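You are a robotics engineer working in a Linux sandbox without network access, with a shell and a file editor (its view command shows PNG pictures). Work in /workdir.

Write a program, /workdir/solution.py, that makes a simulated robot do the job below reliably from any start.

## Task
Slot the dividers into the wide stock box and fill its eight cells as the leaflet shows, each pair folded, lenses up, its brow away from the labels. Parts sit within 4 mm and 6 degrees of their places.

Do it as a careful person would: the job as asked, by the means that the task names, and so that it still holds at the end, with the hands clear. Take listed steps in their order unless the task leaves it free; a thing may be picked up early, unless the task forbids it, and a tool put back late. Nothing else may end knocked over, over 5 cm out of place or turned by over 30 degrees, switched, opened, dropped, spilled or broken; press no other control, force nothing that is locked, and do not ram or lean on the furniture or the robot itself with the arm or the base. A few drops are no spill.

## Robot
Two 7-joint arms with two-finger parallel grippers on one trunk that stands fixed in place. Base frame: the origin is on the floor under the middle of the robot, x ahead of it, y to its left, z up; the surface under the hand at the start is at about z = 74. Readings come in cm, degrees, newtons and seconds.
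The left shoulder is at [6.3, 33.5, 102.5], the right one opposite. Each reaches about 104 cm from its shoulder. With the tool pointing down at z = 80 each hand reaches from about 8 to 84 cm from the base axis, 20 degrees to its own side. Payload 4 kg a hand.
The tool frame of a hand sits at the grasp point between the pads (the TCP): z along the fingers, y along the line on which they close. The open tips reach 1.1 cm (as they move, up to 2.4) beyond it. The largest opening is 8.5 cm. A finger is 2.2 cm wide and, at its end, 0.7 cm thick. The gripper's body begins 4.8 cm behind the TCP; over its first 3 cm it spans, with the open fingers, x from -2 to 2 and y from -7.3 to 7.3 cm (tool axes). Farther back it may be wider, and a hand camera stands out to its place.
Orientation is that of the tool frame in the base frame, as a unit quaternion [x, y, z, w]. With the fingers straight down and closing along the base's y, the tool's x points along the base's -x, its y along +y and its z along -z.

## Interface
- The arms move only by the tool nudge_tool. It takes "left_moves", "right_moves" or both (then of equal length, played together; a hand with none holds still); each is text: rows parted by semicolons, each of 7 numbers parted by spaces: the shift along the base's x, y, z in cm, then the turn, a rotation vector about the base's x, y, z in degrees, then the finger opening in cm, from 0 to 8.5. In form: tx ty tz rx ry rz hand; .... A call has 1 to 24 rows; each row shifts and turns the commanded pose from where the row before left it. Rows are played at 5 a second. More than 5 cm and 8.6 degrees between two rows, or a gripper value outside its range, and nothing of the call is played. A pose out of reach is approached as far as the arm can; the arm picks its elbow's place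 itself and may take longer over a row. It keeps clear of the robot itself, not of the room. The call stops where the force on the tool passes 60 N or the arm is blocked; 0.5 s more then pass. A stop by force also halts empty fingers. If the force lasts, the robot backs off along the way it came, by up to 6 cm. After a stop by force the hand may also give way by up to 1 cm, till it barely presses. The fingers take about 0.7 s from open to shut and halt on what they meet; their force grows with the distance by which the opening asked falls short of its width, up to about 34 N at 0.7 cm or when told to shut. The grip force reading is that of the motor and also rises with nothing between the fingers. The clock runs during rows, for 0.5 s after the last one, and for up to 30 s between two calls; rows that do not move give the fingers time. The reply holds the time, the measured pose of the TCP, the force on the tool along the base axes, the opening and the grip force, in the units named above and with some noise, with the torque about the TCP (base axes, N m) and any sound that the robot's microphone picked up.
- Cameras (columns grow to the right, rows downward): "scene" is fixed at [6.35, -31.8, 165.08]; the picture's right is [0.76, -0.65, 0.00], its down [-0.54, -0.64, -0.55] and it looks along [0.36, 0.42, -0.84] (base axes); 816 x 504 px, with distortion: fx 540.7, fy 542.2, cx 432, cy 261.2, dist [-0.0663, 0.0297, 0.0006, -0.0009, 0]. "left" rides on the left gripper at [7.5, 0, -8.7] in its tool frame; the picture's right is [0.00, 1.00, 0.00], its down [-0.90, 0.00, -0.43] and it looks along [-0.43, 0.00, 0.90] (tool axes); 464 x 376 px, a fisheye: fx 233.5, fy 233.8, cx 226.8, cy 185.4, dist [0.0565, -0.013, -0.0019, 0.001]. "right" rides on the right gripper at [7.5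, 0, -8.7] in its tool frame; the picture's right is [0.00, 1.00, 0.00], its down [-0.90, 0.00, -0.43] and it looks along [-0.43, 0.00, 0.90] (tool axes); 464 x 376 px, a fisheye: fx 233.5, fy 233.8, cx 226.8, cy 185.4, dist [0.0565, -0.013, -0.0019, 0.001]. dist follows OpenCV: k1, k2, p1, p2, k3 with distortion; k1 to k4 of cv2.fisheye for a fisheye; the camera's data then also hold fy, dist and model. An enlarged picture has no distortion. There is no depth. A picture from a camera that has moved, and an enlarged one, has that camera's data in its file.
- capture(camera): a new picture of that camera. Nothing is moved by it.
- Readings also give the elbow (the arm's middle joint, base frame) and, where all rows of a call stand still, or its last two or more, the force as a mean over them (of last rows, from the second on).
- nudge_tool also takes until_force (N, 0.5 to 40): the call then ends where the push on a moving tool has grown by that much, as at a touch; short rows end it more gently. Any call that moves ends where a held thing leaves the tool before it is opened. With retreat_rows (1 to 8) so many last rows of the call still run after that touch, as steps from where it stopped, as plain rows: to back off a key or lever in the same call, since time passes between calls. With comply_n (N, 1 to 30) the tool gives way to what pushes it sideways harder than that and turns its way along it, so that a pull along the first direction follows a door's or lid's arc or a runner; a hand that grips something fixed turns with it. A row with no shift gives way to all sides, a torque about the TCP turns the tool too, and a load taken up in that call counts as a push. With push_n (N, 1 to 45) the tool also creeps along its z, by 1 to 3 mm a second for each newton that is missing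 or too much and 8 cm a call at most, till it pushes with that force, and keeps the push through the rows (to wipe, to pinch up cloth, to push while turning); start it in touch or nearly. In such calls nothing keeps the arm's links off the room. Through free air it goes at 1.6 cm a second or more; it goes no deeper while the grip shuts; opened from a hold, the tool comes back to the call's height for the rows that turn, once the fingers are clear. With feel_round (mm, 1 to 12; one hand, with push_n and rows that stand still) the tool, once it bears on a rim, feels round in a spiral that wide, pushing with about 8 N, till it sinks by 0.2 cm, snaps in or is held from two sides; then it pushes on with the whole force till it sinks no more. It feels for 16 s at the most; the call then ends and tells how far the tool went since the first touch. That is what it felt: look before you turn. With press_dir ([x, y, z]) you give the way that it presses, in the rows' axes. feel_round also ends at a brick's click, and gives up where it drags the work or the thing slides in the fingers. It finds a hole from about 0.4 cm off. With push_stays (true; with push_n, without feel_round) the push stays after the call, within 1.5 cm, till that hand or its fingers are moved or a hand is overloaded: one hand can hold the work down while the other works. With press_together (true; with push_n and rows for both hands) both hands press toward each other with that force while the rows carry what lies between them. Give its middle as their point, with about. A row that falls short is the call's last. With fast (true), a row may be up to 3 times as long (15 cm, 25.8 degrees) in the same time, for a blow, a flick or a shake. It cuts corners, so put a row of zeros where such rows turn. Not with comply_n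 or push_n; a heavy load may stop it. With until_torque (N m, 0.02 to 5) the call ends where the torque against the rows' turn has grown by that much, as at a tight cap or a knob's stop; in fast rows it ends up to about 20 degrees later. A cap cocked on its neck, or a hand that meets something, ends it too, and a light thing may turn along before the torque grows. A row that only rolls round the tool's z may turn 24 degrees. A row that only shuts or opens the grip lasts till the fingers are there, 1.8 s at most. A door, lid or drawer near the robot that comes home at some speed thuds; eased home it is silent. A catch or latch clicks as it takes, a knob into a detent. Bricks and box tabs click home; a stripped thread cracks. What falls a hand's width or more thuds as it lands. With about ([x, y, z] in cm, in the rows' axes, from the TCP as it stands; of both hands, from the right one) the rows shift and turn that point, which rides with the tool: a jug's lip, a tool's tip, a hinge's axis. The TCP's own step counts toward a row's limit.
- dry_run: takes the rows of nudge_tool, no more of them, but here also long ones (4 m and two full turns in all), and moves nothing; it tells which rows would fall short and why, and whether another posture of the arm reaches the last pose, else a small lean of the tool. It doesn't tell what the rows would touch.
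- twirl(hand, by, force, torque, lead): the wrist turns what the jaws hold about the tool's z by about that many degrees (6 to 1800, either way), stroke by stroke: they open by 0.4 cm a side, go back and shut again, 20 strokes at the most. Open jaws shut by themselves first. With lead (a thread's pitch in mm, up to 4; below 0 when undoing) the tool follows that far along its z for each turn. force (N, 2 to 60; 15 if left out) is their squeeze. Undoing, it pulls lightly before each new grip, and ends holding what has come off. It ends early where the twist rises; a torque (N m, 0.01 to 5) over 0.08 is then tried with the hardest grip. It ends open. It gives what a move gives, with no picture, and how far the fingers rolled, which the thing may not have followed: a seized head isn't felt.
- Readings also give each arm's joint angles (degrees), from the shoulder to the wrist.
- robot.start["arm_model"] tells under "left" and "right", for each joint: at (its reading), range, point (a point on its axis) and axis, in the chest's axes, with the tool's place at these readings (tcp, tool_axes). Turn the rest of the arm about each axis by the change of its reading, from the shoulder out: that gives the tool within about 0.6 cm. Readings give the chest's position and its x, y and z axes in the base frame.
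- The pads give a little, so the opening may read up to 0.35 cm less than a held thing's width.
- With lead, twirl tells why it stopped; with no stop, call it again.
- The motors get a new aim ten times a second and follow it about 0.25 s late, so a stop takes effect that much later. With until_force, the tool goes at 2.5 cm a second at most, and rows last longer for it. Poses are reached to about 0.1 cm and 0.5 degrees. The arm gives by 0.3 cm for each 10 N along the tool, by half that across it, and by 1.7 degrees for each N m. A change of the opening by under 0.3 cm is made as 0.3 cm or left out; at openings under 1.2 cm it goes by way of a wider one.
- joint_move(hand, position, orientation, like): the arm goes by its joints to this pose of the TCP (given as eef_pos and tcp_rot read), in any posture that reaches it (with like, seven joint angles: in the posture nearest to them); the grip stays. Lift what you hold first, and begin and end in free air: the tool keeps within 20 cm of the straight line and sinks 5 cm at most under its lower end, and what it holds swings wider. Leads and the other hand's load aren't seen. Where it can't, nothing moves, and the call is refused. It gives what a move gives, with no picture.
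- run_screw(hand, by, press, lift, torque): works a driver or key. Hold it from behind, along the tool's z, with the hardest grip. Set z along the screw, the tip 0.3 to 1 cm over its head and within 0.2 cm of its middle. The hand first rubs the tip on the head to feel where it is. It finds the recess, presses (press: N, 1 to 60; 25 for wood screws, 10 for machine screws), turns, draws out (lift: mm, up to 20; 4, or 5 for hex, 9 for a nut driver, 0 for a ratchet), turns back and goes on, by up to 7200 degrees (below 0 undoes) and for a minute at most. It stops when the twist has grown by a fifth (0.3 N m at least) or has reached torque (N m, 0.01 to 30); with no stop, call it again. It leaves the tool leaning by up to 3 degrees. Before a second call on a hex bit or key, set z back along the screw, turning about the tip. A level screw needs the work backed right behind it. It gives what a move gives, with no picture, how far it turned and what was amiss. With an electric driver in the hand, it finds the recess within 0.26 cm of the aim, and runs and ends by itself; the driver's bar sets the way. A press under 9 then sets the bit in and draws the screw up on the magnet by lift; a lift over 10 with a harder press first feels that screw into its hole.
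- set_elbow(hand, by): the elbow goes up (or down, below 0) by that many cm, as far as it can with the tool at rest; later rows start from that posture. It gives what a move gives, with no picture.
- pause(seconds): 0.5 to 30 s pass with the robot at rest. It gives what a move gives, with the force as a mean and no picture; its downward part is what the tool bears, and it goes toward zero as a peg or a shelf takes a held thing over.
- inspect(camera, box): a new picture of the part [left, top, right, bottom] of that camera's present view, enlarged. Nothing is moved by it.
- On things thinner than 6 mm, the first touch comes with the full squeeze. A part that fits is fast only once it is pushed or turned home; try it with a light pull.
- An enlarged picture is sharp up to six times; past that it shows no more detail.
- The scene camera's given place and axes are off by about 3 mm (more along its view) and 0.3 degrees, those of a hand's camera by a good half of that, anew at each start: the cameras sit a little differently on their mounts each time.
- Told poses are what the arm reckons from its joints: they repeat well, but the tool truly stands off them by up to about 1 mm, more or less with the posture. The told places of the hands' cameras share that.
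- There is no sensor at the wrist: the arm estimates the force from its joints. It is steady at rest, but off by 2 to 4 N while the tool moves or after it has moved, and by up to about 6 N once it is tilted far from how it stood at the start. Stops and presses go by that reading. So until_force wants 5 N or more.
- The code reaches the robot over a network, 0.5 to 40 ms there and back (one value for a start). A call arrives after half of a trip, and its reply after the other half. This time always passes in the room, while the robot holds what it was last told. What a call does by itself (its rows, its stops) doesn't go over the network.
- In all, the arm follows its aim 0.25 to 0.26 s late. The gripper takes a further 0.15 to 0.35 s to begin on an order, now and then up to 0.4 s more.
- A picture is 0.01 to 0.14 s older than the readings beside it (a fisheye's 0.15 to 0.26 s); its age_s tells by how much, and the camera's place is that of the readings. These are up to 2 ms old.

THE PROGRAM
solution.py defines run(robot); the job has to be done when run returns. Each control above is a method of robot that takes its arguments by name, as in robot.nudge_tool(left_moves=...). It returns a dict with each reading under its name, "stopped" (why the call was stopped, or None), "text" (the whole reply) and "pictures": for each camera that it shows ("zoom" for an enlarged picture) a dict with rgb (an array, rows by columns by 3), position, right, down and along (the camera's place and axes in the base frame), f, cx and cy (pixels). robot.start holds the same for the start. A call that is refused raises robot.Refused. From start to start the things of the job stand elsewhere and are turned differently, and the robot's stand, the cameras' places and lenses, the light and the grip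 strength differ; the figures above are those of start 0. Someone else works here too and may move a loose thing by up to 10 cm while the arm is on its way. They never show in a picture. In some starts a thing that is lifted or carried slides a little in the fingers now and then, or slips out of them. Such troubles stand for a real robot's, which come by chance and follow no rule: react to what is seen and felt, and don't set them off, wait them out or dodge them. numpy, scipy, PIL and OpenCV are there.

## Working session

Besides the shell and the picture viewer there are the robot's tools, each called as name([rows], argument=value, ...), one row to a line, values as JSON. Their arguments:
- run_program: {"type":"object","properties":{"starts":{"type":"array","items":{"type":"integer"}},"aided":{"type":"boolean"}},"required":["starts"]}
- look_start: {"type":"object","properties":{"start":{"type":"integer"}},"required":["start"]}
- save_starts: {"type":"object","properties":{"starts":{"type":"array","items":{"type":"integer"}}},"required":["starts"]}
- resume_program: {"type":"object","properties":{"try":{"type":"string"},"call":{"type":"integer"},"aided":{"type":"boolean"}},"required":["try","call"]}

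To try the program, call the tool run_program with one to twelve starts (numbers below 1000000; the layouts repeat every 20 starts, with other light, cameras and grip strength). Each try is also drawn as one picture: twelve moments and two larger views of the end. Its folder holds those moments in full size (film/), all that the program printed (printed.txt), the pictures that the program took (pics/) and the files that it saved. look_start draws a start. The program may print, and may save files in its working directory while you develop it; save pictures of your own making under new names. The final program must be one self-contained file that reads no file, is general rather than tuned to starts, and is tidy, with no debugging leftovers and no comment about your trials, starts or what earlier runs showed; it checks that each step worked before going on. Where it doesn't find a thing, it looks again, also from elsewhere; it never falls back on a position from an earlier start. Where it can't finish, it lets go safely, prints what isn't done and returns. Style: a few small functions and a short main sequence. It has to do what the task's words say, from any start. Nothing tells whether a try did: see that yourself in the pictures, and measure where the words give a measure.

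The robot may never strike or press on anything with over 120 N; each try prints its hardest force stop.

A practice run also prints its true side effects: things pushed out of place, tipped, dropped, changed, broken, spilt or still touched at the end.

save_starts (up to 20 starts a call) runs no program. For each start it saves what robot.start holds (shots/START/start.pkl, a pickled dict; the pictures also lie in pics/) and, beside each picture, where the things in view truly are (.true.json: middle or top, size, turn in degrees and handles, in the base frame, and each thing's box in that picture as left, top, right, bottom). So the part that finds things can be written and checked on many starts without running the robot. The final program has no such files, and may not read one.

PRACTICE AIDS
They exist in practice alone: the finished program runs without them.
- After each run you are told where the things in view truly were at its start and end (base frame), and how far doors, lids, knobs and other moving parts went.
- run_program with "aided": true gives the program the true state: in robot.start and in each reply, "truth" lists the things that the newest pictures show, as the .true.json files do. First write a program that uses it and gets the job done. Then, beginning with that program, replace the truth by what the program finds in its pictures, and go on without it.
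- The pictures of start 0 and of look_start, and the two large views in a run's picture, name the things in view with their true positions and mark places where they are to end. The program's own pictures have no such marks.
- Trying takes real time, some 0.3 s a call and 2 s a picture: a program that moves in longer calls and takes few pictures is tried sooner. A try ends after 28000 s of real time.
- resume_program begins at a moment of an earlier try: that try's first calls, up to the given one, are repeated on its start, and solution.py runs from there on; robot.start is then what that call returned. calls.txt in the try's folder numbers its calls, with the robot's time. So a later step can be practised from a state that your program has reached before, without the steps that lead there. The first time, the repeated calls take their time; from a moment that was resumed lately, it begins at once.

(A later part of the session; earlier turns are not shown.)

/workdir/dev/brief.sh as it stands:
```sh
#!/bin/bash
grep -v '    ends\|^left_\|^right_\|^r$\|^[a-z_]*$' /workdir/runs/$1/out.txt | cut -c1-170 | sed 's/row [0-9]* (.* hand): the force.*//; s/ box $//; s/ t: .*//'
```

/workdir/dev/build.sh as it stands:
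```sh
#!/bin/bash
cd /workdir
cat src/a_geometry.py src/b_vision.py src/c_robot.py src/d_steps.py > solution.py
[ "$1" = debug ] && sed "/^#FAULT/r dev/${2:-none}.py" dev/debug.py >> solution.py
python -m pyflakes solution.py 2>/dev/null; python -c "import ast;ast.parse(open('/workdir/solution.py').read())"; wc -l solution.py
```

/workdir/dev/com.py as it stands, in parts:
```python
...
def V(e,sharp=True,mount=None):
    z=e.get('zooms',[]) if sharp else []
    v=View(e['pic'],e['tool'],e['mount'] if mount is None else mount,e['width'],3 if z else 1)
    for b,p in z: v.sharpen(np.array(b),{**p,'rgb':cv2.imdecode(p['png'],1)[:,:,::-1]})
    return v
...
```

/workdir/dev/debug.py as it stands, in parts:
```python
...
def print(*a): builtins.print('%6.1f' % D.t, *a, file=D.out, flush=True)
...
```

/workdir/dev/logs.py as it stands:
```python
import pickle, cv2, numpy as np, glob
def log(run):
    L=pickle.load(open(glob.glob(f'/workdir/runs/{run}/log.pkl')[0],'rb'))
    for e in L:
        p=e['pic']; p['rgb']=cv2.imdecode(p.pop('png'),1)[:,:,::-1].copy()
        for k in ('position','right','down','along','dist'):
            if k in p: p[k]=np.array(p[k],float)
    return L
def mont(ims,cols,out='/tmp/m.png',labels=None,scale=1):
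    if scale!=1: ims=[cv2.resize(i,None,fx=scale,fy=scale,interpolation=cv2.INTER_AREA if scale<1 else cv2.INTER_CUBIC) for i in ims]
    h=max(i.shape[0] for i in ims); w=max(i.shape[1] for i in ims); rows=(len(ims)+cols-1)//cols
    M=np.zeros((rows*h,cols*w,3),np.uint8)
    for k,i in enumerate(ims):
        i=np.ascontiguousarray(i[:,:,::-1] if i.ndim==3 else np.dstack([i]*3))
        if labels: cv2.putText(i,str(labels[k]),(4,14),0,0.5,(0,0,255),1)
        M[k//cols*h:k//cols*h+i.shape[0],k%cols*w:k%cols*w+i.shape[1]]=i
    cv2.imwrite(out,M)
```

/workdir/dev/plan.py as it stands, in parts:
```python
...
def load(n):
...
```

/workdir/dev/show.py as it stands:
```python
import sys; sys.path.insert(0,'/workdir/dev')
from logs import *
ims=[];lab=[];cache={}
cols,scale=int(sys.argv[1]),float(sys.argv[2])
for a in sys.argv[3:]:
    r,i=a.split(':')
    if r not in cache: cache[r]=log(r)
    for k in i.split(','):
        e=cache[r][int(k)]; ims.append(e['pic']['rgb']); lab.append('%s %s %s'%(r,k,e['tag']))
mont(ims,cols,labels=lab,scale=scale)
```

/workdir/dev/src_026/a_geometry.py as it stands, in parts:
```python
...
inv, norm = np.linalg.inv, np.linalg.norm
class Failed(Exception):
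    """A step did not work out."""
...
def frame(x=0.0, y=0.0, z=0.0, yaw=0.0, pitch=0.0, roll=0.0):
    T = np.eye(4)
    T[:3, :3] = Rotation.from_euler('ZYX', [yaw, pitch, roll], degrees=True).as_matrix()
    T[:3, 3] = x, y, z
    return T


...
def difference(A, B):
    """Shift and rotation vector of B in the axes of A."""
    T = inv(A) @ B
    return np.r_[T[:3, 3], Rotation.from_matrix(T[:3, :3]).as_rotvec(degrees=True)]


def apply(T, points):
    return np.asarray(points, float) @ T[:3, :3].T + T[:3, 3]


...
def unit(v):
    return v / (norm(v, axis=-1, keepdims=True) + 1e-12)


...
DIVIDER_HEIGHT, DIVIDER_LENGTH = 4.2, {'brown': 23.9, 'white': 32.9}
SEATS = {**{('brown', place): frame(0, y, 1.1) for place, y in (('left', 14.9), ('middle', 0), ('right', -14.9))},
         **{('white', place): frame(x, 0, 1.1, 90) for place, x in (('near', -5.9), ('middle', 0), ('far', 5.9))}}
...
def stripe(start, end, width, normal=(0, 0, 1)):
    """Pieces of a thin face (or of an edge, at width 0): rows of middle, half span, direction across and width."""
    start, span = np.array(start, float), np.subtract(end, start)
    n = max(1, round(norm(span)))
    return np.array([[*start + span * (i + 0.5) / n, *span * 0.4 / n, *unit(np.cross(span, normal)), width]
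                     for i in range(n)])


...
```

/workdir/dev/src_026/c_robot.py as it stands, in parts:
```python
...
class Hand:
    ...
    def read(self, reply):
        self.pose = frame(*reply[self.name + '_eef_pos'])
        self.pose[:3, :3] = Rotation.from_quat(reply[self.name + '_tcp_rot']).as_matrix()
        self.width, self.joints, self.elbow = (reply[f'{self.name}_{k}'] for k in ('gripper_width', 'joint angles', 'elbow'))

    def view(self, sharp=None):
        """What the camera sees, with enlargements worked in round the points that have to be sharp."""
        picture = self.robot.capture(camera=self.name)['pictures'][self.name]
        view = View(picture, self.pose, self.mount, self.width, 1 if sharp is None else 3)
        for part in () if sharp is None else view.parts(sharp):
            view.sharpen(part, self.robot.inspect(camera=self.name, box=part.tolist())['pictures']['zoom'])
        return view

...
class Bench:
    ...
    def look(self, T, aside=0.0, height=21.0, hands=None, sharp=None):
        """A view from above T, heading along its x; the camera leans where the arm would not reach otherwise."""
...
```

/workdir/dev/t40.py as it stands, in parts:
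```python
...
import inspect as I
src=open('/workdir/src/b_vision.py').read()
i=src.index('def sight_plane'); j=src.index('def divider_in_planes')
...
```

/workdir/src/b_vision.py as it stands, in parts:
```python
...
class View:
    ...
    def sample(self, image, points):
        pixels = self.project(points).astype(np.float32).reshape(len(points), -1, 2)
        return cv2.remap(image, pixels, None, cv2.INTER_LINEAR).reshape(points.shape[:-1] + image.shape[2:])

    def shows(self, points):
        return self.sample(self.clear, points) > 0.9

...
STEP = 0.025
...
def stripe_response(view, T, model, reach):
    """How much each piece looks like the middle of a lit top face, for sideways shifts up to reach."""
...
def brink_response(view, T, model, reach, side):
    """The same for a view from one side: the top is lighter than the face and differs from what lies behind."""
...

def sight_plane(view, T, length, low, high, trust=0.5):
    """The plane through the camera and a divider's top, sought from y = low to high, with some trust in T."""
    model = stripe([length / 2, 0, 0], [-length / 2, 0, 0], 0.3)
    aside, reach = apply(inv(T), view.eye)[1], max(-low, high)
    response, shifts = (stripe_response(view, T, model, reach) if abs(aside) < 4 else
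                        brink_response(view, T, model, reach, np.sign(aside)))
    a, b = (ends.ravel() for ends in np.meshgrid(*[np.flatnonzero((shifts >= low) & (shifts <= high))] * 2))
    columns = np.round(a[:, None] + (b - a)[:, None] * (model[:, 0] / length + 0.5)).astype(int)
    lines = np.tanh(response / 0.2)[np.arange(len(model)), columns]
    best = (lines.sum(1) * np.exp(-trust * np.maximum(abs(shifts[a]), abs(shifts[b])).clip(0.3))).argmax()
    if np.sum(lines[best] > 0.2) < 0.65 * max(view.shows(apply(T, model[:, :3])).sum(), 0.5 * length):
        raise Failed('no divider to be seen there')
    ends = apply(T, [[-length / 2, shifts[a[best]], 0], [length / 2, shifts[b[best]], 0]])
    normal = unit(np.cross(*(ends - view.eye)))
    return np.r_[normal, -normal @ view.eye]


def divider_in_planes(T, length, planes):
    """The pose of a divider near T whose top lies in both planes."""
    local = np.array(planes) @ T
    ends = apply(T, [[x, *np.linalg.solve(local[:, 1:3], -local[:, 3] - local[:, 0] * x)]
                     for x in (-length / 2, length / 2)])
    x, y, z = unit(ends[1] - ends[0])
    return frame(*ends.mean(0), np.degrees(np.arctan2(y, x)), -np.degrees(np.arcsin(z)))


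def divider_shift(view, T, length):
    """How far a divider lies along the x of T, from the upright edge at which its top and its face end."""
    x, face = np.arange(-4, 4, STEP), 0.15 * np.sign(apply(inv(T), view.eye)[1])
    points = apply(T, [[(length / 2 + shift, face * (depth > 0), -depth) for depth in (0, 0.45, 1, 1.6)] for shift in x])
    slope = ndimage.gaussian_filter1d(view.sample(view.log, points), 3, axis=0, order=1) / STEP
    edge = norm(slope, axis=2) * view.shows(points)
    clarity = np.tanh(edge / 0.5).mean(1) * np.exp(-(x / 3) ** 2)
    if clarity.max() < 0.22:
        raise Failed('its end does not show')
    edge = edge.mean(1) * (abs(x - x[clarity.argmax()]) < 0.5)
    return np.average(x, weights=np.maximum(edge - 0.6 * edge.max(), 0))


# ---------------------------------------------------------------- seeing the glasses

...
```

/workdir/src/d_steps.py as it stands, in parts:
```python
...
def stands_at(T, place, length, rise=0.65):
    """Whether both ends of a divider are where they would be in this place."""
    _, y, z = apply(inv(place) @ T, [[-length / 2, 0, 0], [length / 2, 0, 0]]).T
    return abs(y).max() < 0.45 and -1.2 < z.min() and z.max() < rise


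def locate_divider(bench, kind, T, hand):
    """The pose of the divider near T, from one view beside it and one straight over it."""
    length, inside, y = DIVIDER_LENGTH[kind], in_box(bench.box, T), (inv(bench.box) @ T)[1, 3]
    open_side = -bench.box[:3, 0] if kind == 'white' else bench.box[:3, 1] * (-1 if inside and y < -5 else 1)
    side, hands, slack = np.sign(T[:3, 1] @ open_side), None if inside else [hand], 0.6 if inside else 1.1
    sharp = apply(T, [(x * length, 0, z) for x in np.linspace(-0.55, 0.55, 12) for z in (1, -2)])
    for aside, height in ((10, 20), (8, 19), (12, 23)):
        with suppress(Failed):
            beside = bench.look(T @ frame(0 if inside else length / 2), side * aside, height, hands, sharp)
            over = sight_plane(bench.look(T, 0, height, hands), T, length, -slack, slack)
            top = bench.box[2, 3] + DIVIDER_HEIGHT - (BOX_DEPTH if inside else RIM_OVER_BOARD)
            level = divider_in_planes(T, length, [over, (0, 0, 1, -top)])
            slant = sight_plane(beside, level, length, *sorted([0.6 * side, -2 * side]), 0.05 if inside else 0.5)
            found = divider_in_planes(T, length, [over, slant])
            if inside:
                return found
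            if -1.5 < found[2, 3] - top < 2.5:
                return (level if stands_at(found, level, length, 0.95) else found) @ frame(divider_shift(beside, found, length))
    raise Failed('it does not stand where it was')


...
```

```bash
cd /workdir; python - <<'EOF'
p='src/b_vision.py'; s=open(p).read()
i=s.index('def sight_plane'); j=s.index('def divider_in_planes')
s=s[:i]+'''def top_lines(view, T, length, reach):
    """From 0 to 1, by piece along the x of T and by sideways shift: how much it looks like a divider's top."""
    model, aside = stripe([length / 2, 0, 0], [-length / 2, 0, 0], 0.3), apply(inv(T), view.eye)[1]
    response, shifts = (stripe_response(view, T, model, reach) if abs(aside) < 4 else
                        brink_response(view, T, model, reach, np.sign(aside)))
    return np.tanh(response / 0.2), model[:, 0], shifts, view.shows(apply(T, model[:, :3]))


def sight_plane(view, T, length, low, high, trust=0.5):
    """The plane through the camera and a divider's top, sought from y = low to high, with some trust in T."""
    lines, along, shifts, shown = top_lines(view, T, length, max(-low, high))
    a, b = (ends.ravel() for ends in np.meshgrid(*[np.flatnonzero((shifts >= low) & (shifts <= high))] * 2))
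    lines = lines[np.arange(len(along)), np.round(a[:, None] + np.outer(b - a, along / length + 0.5)).astype(int)]
    best = (lines.sum(1) * np.exp(-trust * np.maximum(abs(shifts[a]), abs(shifts[b])).clip(0.3))).argmax()
    if np.sum(lines[best] > 0.2) < 0.65 * max(shown.sum(), 0.5 * length):
        raise Failed('no divider to be seen there')
    ends = apply(T, [[-length / 2, shifts[a[best]], 0], [length / 2, shifts[b[best]], 0]])
    normal = unit(np.cross(*(ends - view.eye)))
    return np.r_[normal, -normal @ view.eye]


'''+s[j:]
i=s.index('def divider_shift'); j=s.index('# ---------------------------------------------------------------- seeing the glasses')
s=s[:i]+'''def divider_shift(beside, over, T, length):
    """How far a divider lies along the x of T: its top runs through both views, up to an upright edge."""
    x, face, run = np.arange(-9, 9, STEP), 0.15 * np.sign(apply(inv(T), beside.eye)[1]), 0
    for lines, along, _, shown in (top_lines(view, T, length + 20, 0.1) for view in (beside, over)):
        run += np.clip(length / 2 + 0.5 - abs(along - x[:, None]), 0, 1) @ ((lines.max(1) - 0.4) * shown)
    points = apply(T, [[(end, face * (z < 0), z) for z in (0, -0.45, -1, -1.6)] for end in x + length / 2])
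    slope = ndimage.gaussian_filter1d(beside.sample(beside.log, points), 3, axis=0, order=1) / STEP
    edge = norm(slope, axis=2) * beside.shows(points)
    clarity = np.tanh(edge / 0.5).mean(1) * np.exp(0.7 * (run - run.max()))
    if clarity.max() < 0.3:
        raise Failed('its end does not show')
    edge = edge.mean(1) * (abs(x - x[clarity.argmax()]) < 0.5)
    return np.average(x, weights=np.maximum(edge - 0.6 * edge.max(), 0))


'''+s[j:]
open(p,'w').write(s)
p='src/d_steps.py'; s=open(p).read()
s=s.replace('''            over = sight_plane(bench.look(T, 0, height, hands), T, length, -slack, slack)
''','''            over = bench.look(T, 0, height, hands)
            upright = sight_plane(over, T, length, -slack, slack)
''').replace("[over, (0, 0, 1, -top)]","[upright, (0, 0, 1, -top)]").replace("[over, slant]","[upright, slant]")
s=s.replace('''                return (level if stands_at(found, level, length, 0.95) else found) @ frame(divider_shift(beside, found, length))
''','''                shift = divider_shift(beside, over, found, length)
                return (level if stands_at(found, level, length, 0.95) else found) @ frame(shift)
''')
open(p,'w').write(s)
EOF
cat > dev/t45.py <<'EOF'
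exec(open('/workdir/dev/com.py').read())
import pickle
R=pickle.load(open('/workdir/dev/rack.pkl','rb'))
def VV(e):
    e=dict(e); p=dict(e['pic']); p['rgb']=cv2.imdecode(p['png'],1)[:,:,::-1].copy(); p['dist']=np.array(p['dist']); e['pic']=p; return V(e)
E=[]
for r in R:
    kind=r['kind']; length=DIVIDER_LENGTH[kind]; va,vb=VV(r['a']),VV(r['b']); T0=r['T']
    pa=apply(inv(T0),va.eye); side=np.sign(pa[1]); off=np.clip(pa[0]-length/2,-6.5,6.5); T=T0@frame(off,0.2)
    try:
        over=sight_plane(vb,T,length,-1.1,1.1); level=divider_in_planes(T,length,[over,(0,0,1,-(r['b']['box'][2,3]+.7))])
        found=divider_in_planes(T,length,[over,sight_plane(va,level,length,*sorted([0.6*side,-2*side]))])
        e=difference(T0,level@frame(divider_shift(va,vb,found,length)))[0]
    except Failed as f: print(r['run'],r['i'],off,f); continue
    E.append((kind=='white','zooms' in r['a'],e))
    if abs(e)>0.3: print(r['run'],r['i'],kind,off,e)
E=np.array(E)
for w in (0,1):
    for z in (0,1):
        e=E[(E[:,0]==w)&(E[:,1]==z),2]; print('white',w,'zoom',z,len(e),'mean %.2f sd %.2f max %.2f'%(e.mean(),e.std(),abs(e).max()))
for run,ids in (('027_start108',None),('026_start94',[24]),('022_start92',[29]),('022_start94',[24,36]),('027_start113',None)):
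    L=log(run); idx=[i for i,e in enumerate(L) if e['tag']=='locate_divider']
    for a,b in zip(idx,idx[1:]):
        if b!=a+1 or (ids and a not in ids): continue
        ea,eb=L[a],L[b]; kind,_,place=ea['cur'].split(); box=L[b+1]['box'] if b+1<len(L) else eb['box']
        seat=box@SEATS[kind,place]; length=DIVIDER_LENGTH[kind]
        if seat[:3,0]@eb['tool'][:3,0]>0: seat=seat@frame(yaw=180)
        ya=apply(inv(seat),(ea['tool']@ea['mount'])[:3,3]); yb=apply(inv(seat),(eb['tool']@eb['mount'])[:3,3])
        if not (6<abs(ya[1])<14 and abs(yb[1])<2 and abs(yb[0])<14): continue
        va,vb=V(ea),V(eb); side=np.sign(ya[1])
        tr=sorted([t for t in eb['truth'] if t['name']==kind+' divider'],key=lambda t:norm(np.array(t['centre'])-seat[:3,3]))
        try:
            over=sight_plane(vb,seat,length,-.6,.6); level=divider_in_planes(seat,length,[over,(0,0,1,-seat[2,3])])
            f=divider_in_planes(seat,length,[over,sight_plane(va,level,length,*sorted([.6*side,-2*side]),.05)])
            s='%.2f true %.2f tilt %d'%(divider_shift(va,vb,f,length),apply(inv(f),tr[0]['centre'])[0],tr[0]['tilt'])
        except Failed as e: s=str(e)
        print(run,a,ea['cur'],s)
EOF
python dev/t45.py
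```

```text
018_start40 49 -6.5 its end does not show
018_start40 54 white -6.5 -1.482582569607736
white 0 zoom 0 55 mean 0.08 sd 0.06 max 0.19
white 0 zoom 1 49 mean 0.09 sd 0.05 max 0.21
white 1 zoom 0 51 mean 0.02 sd 0.23 max 1.48
white 1 zoom 1 34 mean 0.03 sd 0.08 max 0.21
027_start108 19 brown divider left 0.16 true -0.08 tilt 0
027_start108 24 brown divider middle 0.29 true 0.04 tilt 0
027_start108 29 brown divider right 4.38 true 4.31 tilt 9
027_start108 32 brown divider right 4.23 true 4.29 tilt 9
027_start108 35 brown divider right 4.37 true 4.26 tilt 9
027_start108 38 brown divider right 4.23 true 4.23 tilt 9
027_start108 41 brown divider right 4.32 true 4.22 tilt 9
027_start108 44 brown divider right 4.28 true 4.08 tilt 9
026_start94 24 brown divider middle 0.95 true 0.56 tilt 8
022_start92 29 brown divider right 0.92 true 0.09 tilt 6
022_start94 24 brown divider middle 0.04 true -0.18 tilt 8
022_start94 36 brown divider middle 0.17 true 0.18 tilt 6
027_start113 19 brown divider left 0.29 true -0.00 tilt 0
027_start113 24 brown divider middle 0.24 true -0.04 tilt 0
027_start113 29 brown divider right 0.61 true 0.23 tilt 7
027_start113 31 brown divider right 0.21 true -0.11 tilt 0
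027_start113 36 white divider near 0.20 true 0.04 tilt 0
027_start113 41 white divider middle -0.03 true 0.03 tilt 0
027_start113 46 white divider far 0.04 true 0.01 tilt 0
```

```bash
cd /workdir; dev/brief.sh 018_start40 | grep -n -A12 'white divider far' | head -40; python dev/show.py 2 1.5 018_start40:49,50,54,55
```

```text
42: 218.1 == white divider far call 134
43- 218.1   plan left yaw 180 grasp [-2.82 0.00 0.32]
44- 220.0     box support 0.69 locate_divider 41
45- 220.0     box support 0.46 locate_divider 41
46- 220.0     box support 0.47 locate_divider 41
47- 220.0     box support 0.32 locate_divider 41
48- 224.0     box support 0.65 locate_divider 43
49- 227.5     box support 0.76 locate_divider 45
50- 227.5     box support 0.81 locate_divider 45
51- 227.5     box support 0.79 locate_divider 45
52- 227.5     box support 0.74 locate_divider 45
53- 229.8 far white divider: it does not stand where it was
54- 233.0   plan left yaw 180 grasp [-2.82 0.00 0.32]
```

View /tmp/m.png

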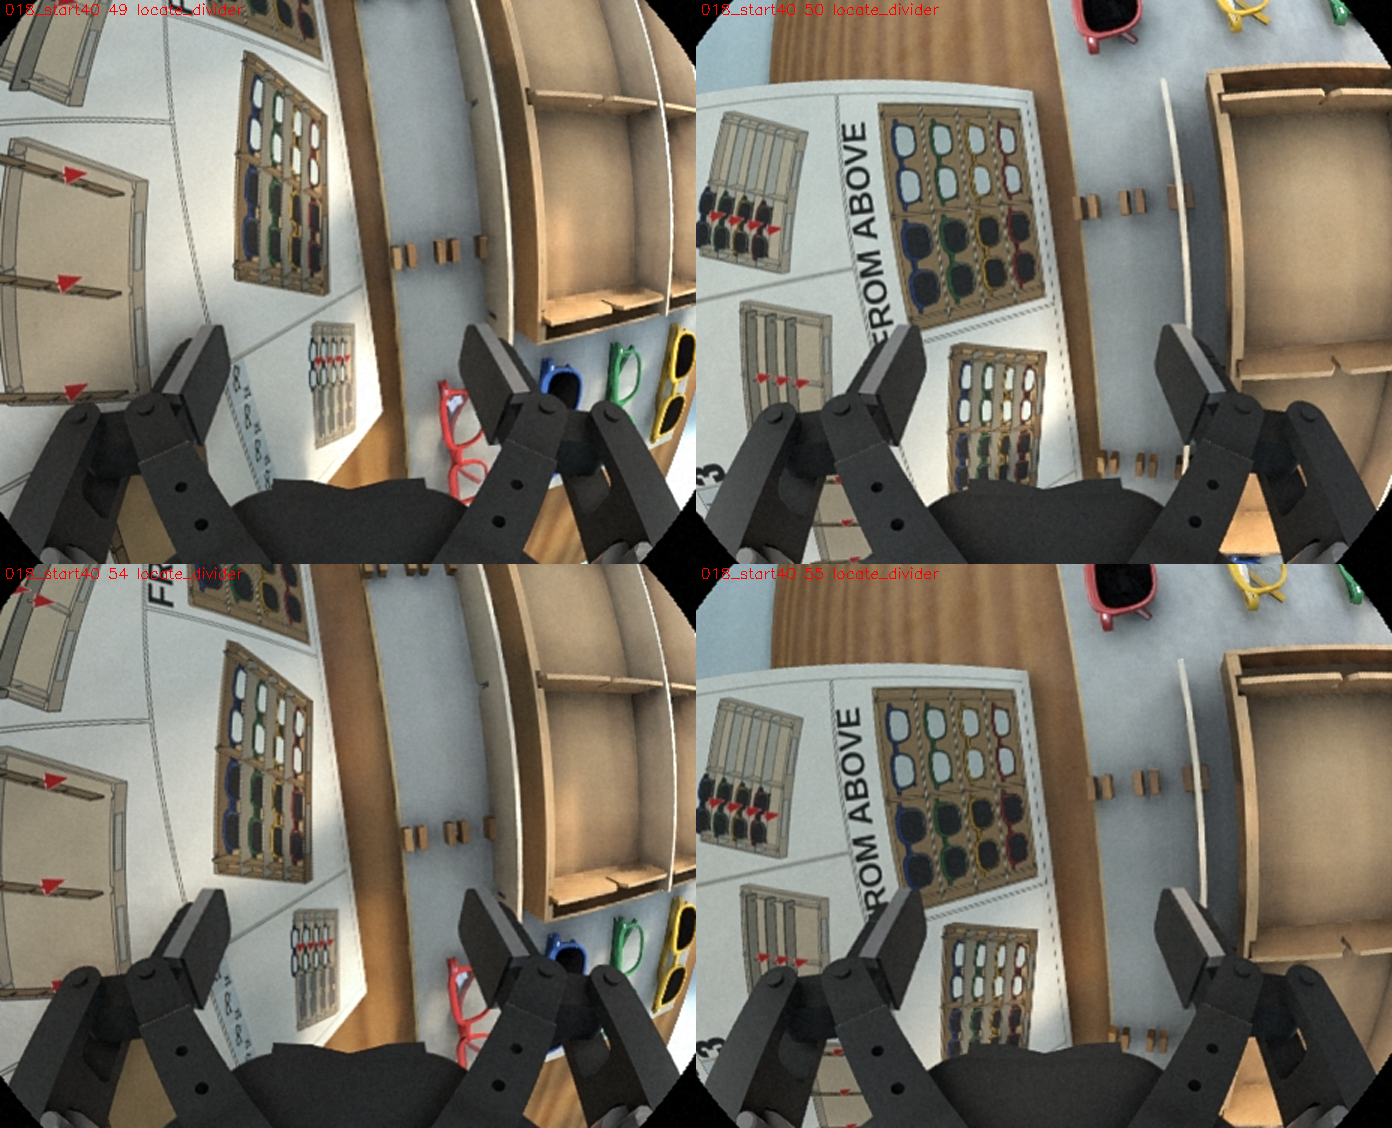

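```bash
cd /workdir; for f in runs/*/out.txt; do awk -v f=${f:5:12} '/==/{cur=$3" "$4" "$5} /held thing left/{print f, $1, cur, $5,$6,$7,$8,$15,$16}' $f; done | cut -c1-140; echo; grep -c 'Done' runs/*/out.txt | awk -F: '{n++; s+=$2} END{print n, s}'; cat runs/*/out.txt | grep -c '== .* divider'; cat runs/*/out.txt | grep -c 'held score'
```

```text
013_start10/ !!STOP  84.47] [44.29664566 28.43698939 84.4562952 -1.2] J
013_start10/ SLID  -6.21] yaw 11.0 ([44.8, w 3.76
013_start10/ SLID  -6.21] yaw 11.0 ([44.8, w 3.76
013_start11/ !!STOP  -24.73 86.13] [ 51.37883429 -1.6, -0.6]
013_start11/ SLID  -6.09] ([57.9, -24.8, 77.0], F [1.5,
013_start11/ SLID  -6.09] ([57.9, -24.8, 77.0], F [1.5,
013_start2/o !!STOP  86.26] [53.2 6.07883429 86.31822198] J [26,
013_start2/o SLID  -0.05 -6.24] ([53.2, 3.9, 0.00 F
013_start2/o SLID  -0.05 -6.24] ([53.2, 3.9, 0.00 F
014_start11/ 198.8 white divider near left [54.81, 16.9, 87.24] stopped in
016_start20/ 327.7 blue sunglasses call left [52.74, 43.25, 81.71] row 3
016_start21/ 524.9 yellow sunglasses call left [42.98, 27.39, 79.23] row 3
016_start21/ 1644.9 green sunglasses call left [51.89, 8.26, 80.06] row 3
016_start24/ 375.1 green sunglasses call right [49.65, -26.79, 79.22] row 3
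016_start24/ 541.0 red sunglasses call right [55.29, -27.52, 85.66] row 24
016_start24/ 1505.2 red reading glasses left [71.29, 34.88, 77.37] row 3
016_start24/ 2007.4 red reading glasses left [76.85, 31.83, 82.3] row 3
016_start31/ 300.3 blue sunglasses call left [64.39, 44.05, 82.19] row 2
016_start31/ 391.2 green sunglasses call left [55.73, -8.17, 79.89] row 3
016_start31/ 707.8 red sunglasses call right [44.35, 24.13, 79.78] row 5
016_start31/ 768.2 red sunglasses call right [71.93, -9.99, 78.58] row 1
016_start31/ 787.0 red sunglasses call right [77.78, -13.89, 78.67] row 1
016_start31/ 988.1 red sunglasses call right [57.74, -14.95, 84.48] row 9
017_start37/ 69.2 brown divider left right [47.79, -39.7, 87.21] row 5
019_start77/ 444.8 red reading glasses left [72.06, 34.63, 82.17] row 3
019_start77/ 492.6 red reading glasses left [71.65, 36.09, 79.64] row 3
019_start77/ 533.4 red reading glasses left [73.15, 34.0, 82.45] row 3
021_start62/ 124.4 brown divider right right [37.79, -41.68, 87.27] row 5
022_start92/ 173.4 white divider near left [55.03, 6.5, 87.17] row 5
027_start116 209.5 white divider middle left [73.15, 6.55, 87.02] row 5
027_start116 227.3 white divider middle left [73.65, 6.74, 86.99] row 5

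72 25
287
330
```

```bash
cd /workdir; for r in 014_start11 017_start37 021_start62 022_start92 027_start116; do echo "## $r"; grep -A7 'held thing left' runs/$r/out.txt | grep -v 'ends\|support' | cut -c1-175 | head -14; done
```

```text
## 014_start11
 198.8     stop call 145 left [54.81, 16.9, 87.24] F [0.9, -0.1, 1.5] w 0.0 stopped in row 5 (left hand): the held thing left the tool; the commanded p
 198.8 near white divider: the left hand was stopped on its way
 201.6   plan left yaw 180 grasp [-2.82 0.00 0.32]
 205.5 near white divider: it does not stand where it was
 205.5   plan left yaw 180 grasp [-3.21 0.00 0.18]
 213.8   divider at [20.21 0.45 0.43] yaw -90.3 pitch -0.1 from rough [-1.12 -0.20 -0.19] err [0.86 -0.00 0.26] true top 79.1 tilt 0 box [-0.11 0.08 0.02 0.39]
 227.3     stop call 173 left [50.16, 17.17, 81.42] F [-0.8, 1.5, 0.3] w 0.27 stopped in row 12 (left hand): the force on the tool changed by as much as 
## 017_start37
  69.2     stop call 43 right [47.79, -39.7, 87.21] F [-0.3, -1.0, -1.0] w 0.0 row 5 (right hand): the held thing left the tool;
  69.2 left brown divider: the right hand was stopped on its way
  74.7   plan right yaw 0 grasp [-0.21 0.00 0.39]
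  79.3   divider at [2.41 -38.42 0.70] yaw -0.1 pitch -0.0 from rough [0.03 -0.08 -0.01] err [-0.06 0.06 0.11] true top 79.1 tilt 0 box 
  96.9   plan right yaw 0 grasp [-0.62 0.00 0.32]
 105.2   divider at [0.30 14.88 1.33] yaw -0.0 pitch -0.1 from rough [-0.00 0.29 0.22] err [-0.16 0.05 -0.12] true top 79.5 tilt 0 box 
## 021_start62
 124.4     stop call 81 right [37.79, -41.68, 87.27] F [0.5, 0.6, -0.1] w 0.0 row 5 (right hand): the held thing left the tool; the commanded pose is now the measured one
 124.4 right brown divider: the right hand was stopped on its way
 130.4   plan right yaw 0 grasp [-0.21 0.00 0.39]
 135.6   divider at [2.01 -45.52 0.71] yaw -1.2 pitch -0.0 from rough [-0.08 0.01 0.09] err [-0.05 -0.02 -0.02] true top 79.1 tilt 0 box 
 144.7   SPOIL (0.25, 0.2, -0.9)
 148.6     stop call 97 right [34.8, -10.97, 82.94] F [1.4, 1.8, 2.6] w 0.29 row 10 (right hand): the force on the tool changed by as much as was asked; the commanded pose now
 149.6     stop call 98 right [34.85, -11.02, 82.91] F [1.1, -0.2, 1.3] w 0.32 row 2 (right hand): the force on the tool changed by as much as was asked; the commanded pose no
## 022_start92
 173.4     stop call 110 left [55.03, 6.5, 87.17] F [-0.3, 1.5, -0.6] w 0.0 row 5 (left hand): the held thing left the tool; the commanded pose is now the measured one
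 173.4 near white divider: the left hand was stopped on its way
 179.2   plan left yaw 180 grasp [-2.82 0.00 0.32]
 185.0   divider at [14.95 -0.39 0.70] yaw -90.0 pitch -0.0 from rough [0.01 0.03 0.03] err [-0.00 -0.02 -0.03] true top 79.1 tilt 0 box [0.06 0.14 0.03 0.17]
 198.9     stop call 126 left [34.19, 6.68, 79.91] F [-1.1, 0.4, -0.3] w 0.28 row 13 (left hand): the force on the tool changed by as much as was asked; the commanded pose now
 198.9     feel left 0.34 w 0.28
 202.2   plan left yaw 180 grasp [-2.82 0.00 0.32]
## 027_start116
 209.5     stop call 172 left [73.15, 6.55, 87.02] F [-0.2, -0.9, 0.7] w 0.0 row 5 (left hand): the held thing left the tool; the commanded pose is now the measured one
 209.5 middle white divider: the left hand was stopped on its way
 215.2   plan left yaw 180 grasp [-2.82 0.00 0.32]
 221.1   divider at [18.77 0.19 0.70] yaw -90.8 pitch -0.0 from rough [-0.21 0.42 0.06] err [-0.03 -0.28 0.14] true top 79.1 tilt 7 box [0.01 0.04 -0.14 0.02]
 227.3     stop call 187 left [73.65, 6.74, 86.99] F [0.5, -1.4, 0.9] w 0.0 row 5 (left hand): the held thing left the tool; the commanded pose is now the measured one
 227.3 middle white divider: the left hand was stopped on its way
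 233.1   plan left yaw 180 grasp [-2.82 0.00 0.32]
 239.1   divider at [18.87 0.27 1.69] yaw -90.2 pitch -0.0 from rough [-0.07 0.10 1.02] err [-0.06 -0.08 0.32] true top 80.3 tilt 0 box 
 261.6   plan left yaw 180 grasp [-2.82 0.00 0.32]
 264.8   divider at [0.02 0.08 1.15] yaw -90.1 pitch 1.0 from rough [0.00 -0.04 0.03] err [0.01 0.01 0.06] true top 79.5 tilt 0 box [-0.03 0.03 -0.11 0.38]
```

```bash
cd /workdir; dev/build.sh debug; cat > dev/sum.sh <<'EOF'
#!/bin/bash
# short summary of the runs with this number
cd /workdir
for d in runs/$1_*; do r=${d#runs/}; echo "#### $r"; dev/brief.sh $r | grep ': \|TRUTH\|CAP\|SHORT\|real\|pressed\|Error\|held thing\|feel left [1-9]\|feel left 0.[6-9]' | cut -c1-150; done
EOF
chmod +x dev/sum.sh
```

```text
1211 solution.py
```

run_program(starts=[108,114,100,101,102,104,110,111,115,117,118,119], aided=true)

```text
start 108: the program ran to its end; ended at 523 s after 409 calls; force stops 0; side effects: none; picture: runs/028_start108/film.png
truly, at the start (base frame, cm): brown divider middle [48.0, -29.7, 77.0], turned 0.0 degrees; white divider middle [60.1, 8.7, 77.0], turned -90.0 degrees; brown divider middle [48.0, -33.2, 77.0], turned 0.0 degrees; white divider middle [63.2, 8.7, 77.0], turned -90.0 degrees; brown divider middle [48.0, -36.7, 77.0], turned 0.0 degrees; white divider middle [66.3, 8.7, 77.0], turned -90.0 degrees; red sunglasses middle [62.3, -18.1, 76.2], turned -94.0 degrees; yellow sunglasses middle [37.4, 35.5, 76.2], turned -94.0 degrees; green sunglasses middle [45.7, -18.1, 76.2], turned -96.0 degrees; blue sunglasses middle [54.0, 35.5, 76.2], turned -96.0 degrees; red reading glasses middle [62.4, 35.5, 76.2], turned -85.0 degrees; yellow reading glasses middle [54.1, -18.1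, 76.2], turned -88.0 degrees; green reading glasses middle [45.8, 35.5, 76.2], turned -88.0 degrees; blue reading glasses middle [37.5, -18.1, 76.2], turned -85.0 degrees; right temple arm middle [37.9, -17.5, 75.7], turned to 87.6 degrees (shut 88.0, open 0.0); left temple arm middle [38.0, -18.5, 75.1], turned to 85.0 degrees (shut 85.0, open 0.0)
truly, at the end (base frame, cm): brown divider middle [45.0, 23.8, 77.4], turned 0.0 degrees; white divider middle [39.0, 9.0, 77.4], turned -90.0 degrees; brown divider middle [44.9, 8.9, 77.4], turned 0.0 degrees; white divider middle [44.9, 8.9, 77.4], turned -90.0 degrees; brown divider middle [44.8, -6.0, 77.4], turned 0.0 degrees; white divider middle [50.8, 8.9, 77.4], turned -90.0 degrees; red sunglasses middle [36.1, 16.2, 76.6], turned -90.0 degrees; yellow sunglasses middle [42.0, 16.4, 76.6], turned -90.0 degrees; green sunglasses middle [48.0, 16.3, 76.6], turned -90.0 degrees; blue sunglasses middle [53.8, 16.3, 76.6], turned -91.0 degrees; red reading glasses middle [36.0, 1.3, 76.6], turned -90.0 degrees; yellow reading glasses middle [41.9, 1.5, 76.6], turned -91.0 degrees; green reading glasses middle [47.9, 1.4, 76.6], turned -91.0 degrees; blue reading glasses middle [53.8, 1.5, 76.6], turned -90.0 degrees; right temple arm middle [42.8, 16.9, 76.1], turned to 87.6 degrees (shut 88.0, open 0.0); right temple arm middle [36.9, 16.7, 76.1], turned to 87.6 degrees (shut 88.0, open 0.0)
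truly, parts that move: right temple arm turns from 88 (shut) to 0 (open) degrees: 87.6 at the start, 87.5 to 87.7 on the way, 87.6 at the end; left temple arm turns from 85 (shut) to 0 (open) degrees: 85 at the start, 84.8 to 85 on the way, 85 at the end; right temple arm turns from 88 (shut) to 0 (open) degrees: 87.6 at the start, 87.6 to 87.6 on the way, 87.6 at the end; right temple arm turns from 88 (shut) to 0 (open) degrees: 87.6 at the start, 87.6 to 87.6 on the way, 87.6 at the end; right temple arm turns from 88 (shut) to 0 (open) degrees: 87.6 at the start, 87.6 to 87.6 on the way, 87.6 at the end; right temple arm turns from 88 (shut) to 0 (open) degrees: 87.6 at the start, 87.6 to 87.6 on the way, 87.6 at the end; left temple arm turns from 85 (shut) to 0 (open) degrees: 85 at the start, 85 to 85 on the way, 85 at the end; left temple arm turns from 85 (shut) to 0 (open) degrees: 85 at the start, 85 to 85 on the way, 85 at the end

start 114: the program ran to its end; ended at 534 s after 411 calls; force stops 0; side effects: none; picture: runs/028_start114/film.png
truly, at the start (base frame, cm): brown divider middle [38.0, -34.7, 77.0], turned 0.0 degrees; white divider middle [50.1, 3.7, 77.0], turned -90.0 degrees; brown divider middle [38.0, -38.2, 77.0], turned 0.0 degrees; white divider middle [53.2, 3.7, 77.0], turned -90.0 degrees; brown divider middle [38.0, -41.7, 77.0], turned 0.0 degrees; white divider middle [56.3, 3.7, 77.0], turned -90.0 degrees; red sunglasses middle [52.3, -23.1, 76.2], turned -94.0 degrees; yellow sunglasses middle [27.4, 30.5, 76.2], turned -94.0 degrees; green sunglasses middle [35.7, -23.1, 76.2], turned -96.0 degrees; blue sunglasses middle [44.0, 30.5, 76.2], turned -96.0 degrees; red reading glasses middle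 [52.4, 30.5, 76.2], turned -85.0 degrees; yellow reading glasses middle [44.1, -23.1, 76.2], turned -88.0 degrees; green reading glasses middle [35.8, 30.5, 76.2], turned -88.0 degrees; blue reading glasses middle [27.5, -23.1, 76.2], turned -85.0 degrees; right temple arm middle [44.6, -22.5, 75.7], turned to 87.6 degrees (shut 88.0, open 0.0); left temple arm middle [44.6, -23.5, 75.1], turned to 85.0 degrees (shut 85.0, open 0.0)
truly, at the end (base frame, cm): brown divider middle [34.6, 18.0, 77.4], turned 1.0 degrees; white divider middle [28.9, 3.1, 77.4], turned -89.0 degrees; brown divider middle [34.8, 3.1, 77.4], turned 1.0 degrees; white divider middle [34.8, 3.1, 77.4], turned -89.0 degrees; brown divider middle [34.9, -11.8, 77.4], turned 0.0 degrees; white divider middle [40.7, 3.2, 77.4], turned -89.0 degrees; red sunglasses middle [26.0, 10.6, 76.6], turned -90.0 degrees; yellow sunglasses middle [31.7, 10.5, 76.6], turned -89.0 degrees; green sunglasses middle [37.5, 10.5, 76.6], turned -90.0 degrees; blue sunglasses middle [43.7, 10.4, 76.6], turned -91.0 degrees; red reading glasses middle [26.1, -4.5, 76.6], turned -89.0 degrees; yellow reading glasses middle [31.8, -4.4, 76.6], turned -89.0 degrees; green reading glasses middle [37.8, -4.4, 76.6], turned -90.0 degrees; blue reading glasses middle [43.7, -4.2, 76.6], turned -90.0 degrees; left temple arm middle [38.4, -4.9, 75.5], turned to 85.0 degrees (shut 85.0, open 0.0); right temple arm middle [44.5, 11.0, 76.1], turned to 87.6 degrees (shut 88.0, open 0.0)
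truly, parts that move: right temple arm turns from 88 (shut) to 0 (open) degrees: 87.6 at the start, 87.5 to 87.7 on the way, 87.6 at the end; left temple arm turns from 85 (shut) to 0 (open) degrees: 85 at the start, 84.9 to 85 on the way, 85 at the end; right temple arm turns from 88 (shut) to 0 (open) degrees: 87.6 at the start, 87.6 to 87.6 on the way, 87.6 at the end; right temple arm turns from 88 (shut) to 0 (open) degrees: 87.6 at the start, 87.6 to 87.6 on the way, 87.6 at the end; right temple arm turns from 88 (shut) to 0 (open) degrees: 87.6 at the start, 87.6 to 87.6 on the way, 87.6 at the end; right temple arm turns from 88 (shut) to 0 (open) degrees: 87.6 at the start, 87.6 to 87.6 on the way, 87.6 at the end; right temple arm turns from 88 (shut) to 0 (open) degrees: 87.6 at the start, 87.6 to 87.6 on the way, 87.6 at the end; left temple arm turns from 85 (shut) to 0 (open) degrees: 85 at the start, 85 to 85 on the way, 85 at the end

start 100: the program ran to its end; ended at 551 s after 426 calls; force stops 0; side effects: none; picture: runs/028_start100/film.png
truly, at the start (base frame, cm): brown divider middle [48.0, -24.7, 77.0], turned 0.0 degrees; white divider middle [60.1, 13.7, 77.0], turned -90.0 degrees; brown divider middle [48.0, -28.2, 77.0], turned 0.0 degrees; white divider middle [63.2, 13.7, 77.0], turned -90.0 degrees; brown divider middle [48.0, -31.7, 77.0], turned 0.0 degrees; white divider middle [66.3, 13.7, 77.0], turned -90.0 degrees; red sunglasses middle [62.3, -13.1, 76.2], turned -94.0 degrees; yellow sunglasses middle [37.4, 40.5, 76.2], turned -94.0 degrees; green sunglasses middle [45.7, -13.1, 76.2], turned -96.0 degrees; blue sunglasses middle [54.0, 40.5, 76.2], turned -96.0 degrees; red reading glasses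 middle [62.4, 40.5, 76.2], turned -85.0 degrees; yellow reading glasses middle [54.1, -13.1, 76.2], turned -88.0 degrees; green reading glasses middle [45.8, 40.5, 76.2], turned -88.0 degrees; blue reading glasses middle [37.5, -13.1, 76.2], turned -85.0 degrees; right temple arm middle [46.2, 41.1, 75.7], turned to 87.6 degrees (shut 88.0, open 0.0); left temple arm middle [46.3, 40.1, 75.1], turned to 85.0 degrees (shut 85.0, open 0.0)
truly, at the end (base frame, cm): brown divider middle [45.0, 28.4, 77.4], turned 0.0 degrees; white divider middle [39.1, 13.6, 77.4], turned -90.0 degrees; brown divider middle [44.9, 13.5, 77.4], turned 0.0 degrees; white divider middle [45.0, 13.5, 77.4], turned -90.0 degrees; brown divider middle [44.9, -1.3, 77.4], turned 0.0 degrees; white divider middle [50.9, 13.5, 77.4], turned -90.0 degrees; red sunglasses middle [36.1, 21.0, 76.6], turned -90.0 degrees; yellow sunglasses middle [41.9, 21.0, 76.6], turned -90.0 degrees; green sunglasses middle [48.0, 20.9, 76.6], turned -91.0 degrees; blue sunglasses middle [54.0, 20.8, 76.6], turned -90.0 degrees; red reading glasses middle [36.1, 6.0, 76.6], turned -90.0 degrees; yellow reading glasses middle [42.0, 6.1, 76.6], turned -90.0 degrees; green reading glasses middle [48.0, 6.0, 76.6], turned -90.0 degrees; blue reading glasses middle [53.8, 6.1, 76.6], turned -89.0 degrees; right temple arm middle [42.7, 21.5, 76.1], turned to 87.6 degrees (shut 88.0, open 0.0); right temple arm middle [36.9, 21.6, 76.1], turned to 87.6 degrees (shut 88.0, open 0.0)
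truly, parts that move: right temple arm turns from 88 (shut) to 0 (open) degrees: 87.6 at the start, 87.5 to 87.7 on the way, 87.6 at the end; left temple arm turns from 85 (shut) to 0 (open) degrees: 85 at the start, 84.9 to 85 on the way, 85 at the end; right temple arm turns from 88 (shut) to 0 (open) degrees: 87.6 at the start, 87.6 to 87.6 on the way, 87.6 at the end; right temple arm turns from 88 (shut) to 0 (open) degrees: 87.6 at the start, 87.6 to 87.6 on the way, 87.6 at the end; right temple arm turns from 88 (shut) to 0 (open) degrees: 87.6 at the start, 87.6 to 87.6 on the way, 87.6 at the end; right temple arm turns from 88 (shut) to 0 (open) degrees: 87.6 at the start, 87.6 to 87.6 on the way, 87.6 at the end; right temple arm turns from 88 (shut) to 0 (open) degrees: 87.6 at the start, 87.6 to 87.6 on the way, 87.6 at the end; left temple arm turns from 85 (shut) to 0 (open) degrees: 85 at the start, 85 to 85 on the way, 85 at the end

start 101: the program ran to its end; ended at 282 s after 281 calls; force stops 0; side effects: none; picture: runs/028_start101/film.png
truly, at the start (base frame, cm): brown divider middle [53.0, -39.7, 77.0], turned 0.0 degrees; white divider middle [65.1, -1.3, 77.0], turned -90.0 degrees; brown divider middle [53.0, -43.2, 77.0], turned 0.0 degrees; white divider middle [68.2, -1.3, 77.0], turned -90.0 degrees; brown divider middle [53.0, -46.7, 77.0], turned 0.0 degrees; white divider middle [71.3, -1.3, 77.0], turned -90.0 degrees; red sunglasses middle [67.3, -28.1, 76.2], turned -94.0 degrees; yellow sunglasses middle [42.4, 25.5, 76.2], turned -94.0 degrees; green sunglasses middle [50.7, -28.1, 76.2], turned -96.0 degrees; blue sunglasses middle [59.0, 25.5, 76.2], turned -96.0 degrees; red reading glasses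 middle [73.7, 29.6, 75.4], turned 81.0 degrees; yellow reading glasses middle [59.1, -28.1, 76.2], turned -88.0 degrees; green reading glasses middle [50.8, 25.5, 76.2], turned -88.0 degrees; blue reading glasses middle [42.5, -28.1, 76.2], turned -85.0 degrees; right temple arm middle [51.3, 26.1, 75.7], turned to 87.6 degrees (shut 88.0, open 0.0); left temple arm middle [51.3, 25.1, 75.1], turned to 85.0 degrees (shut 85.0, open 0.0)
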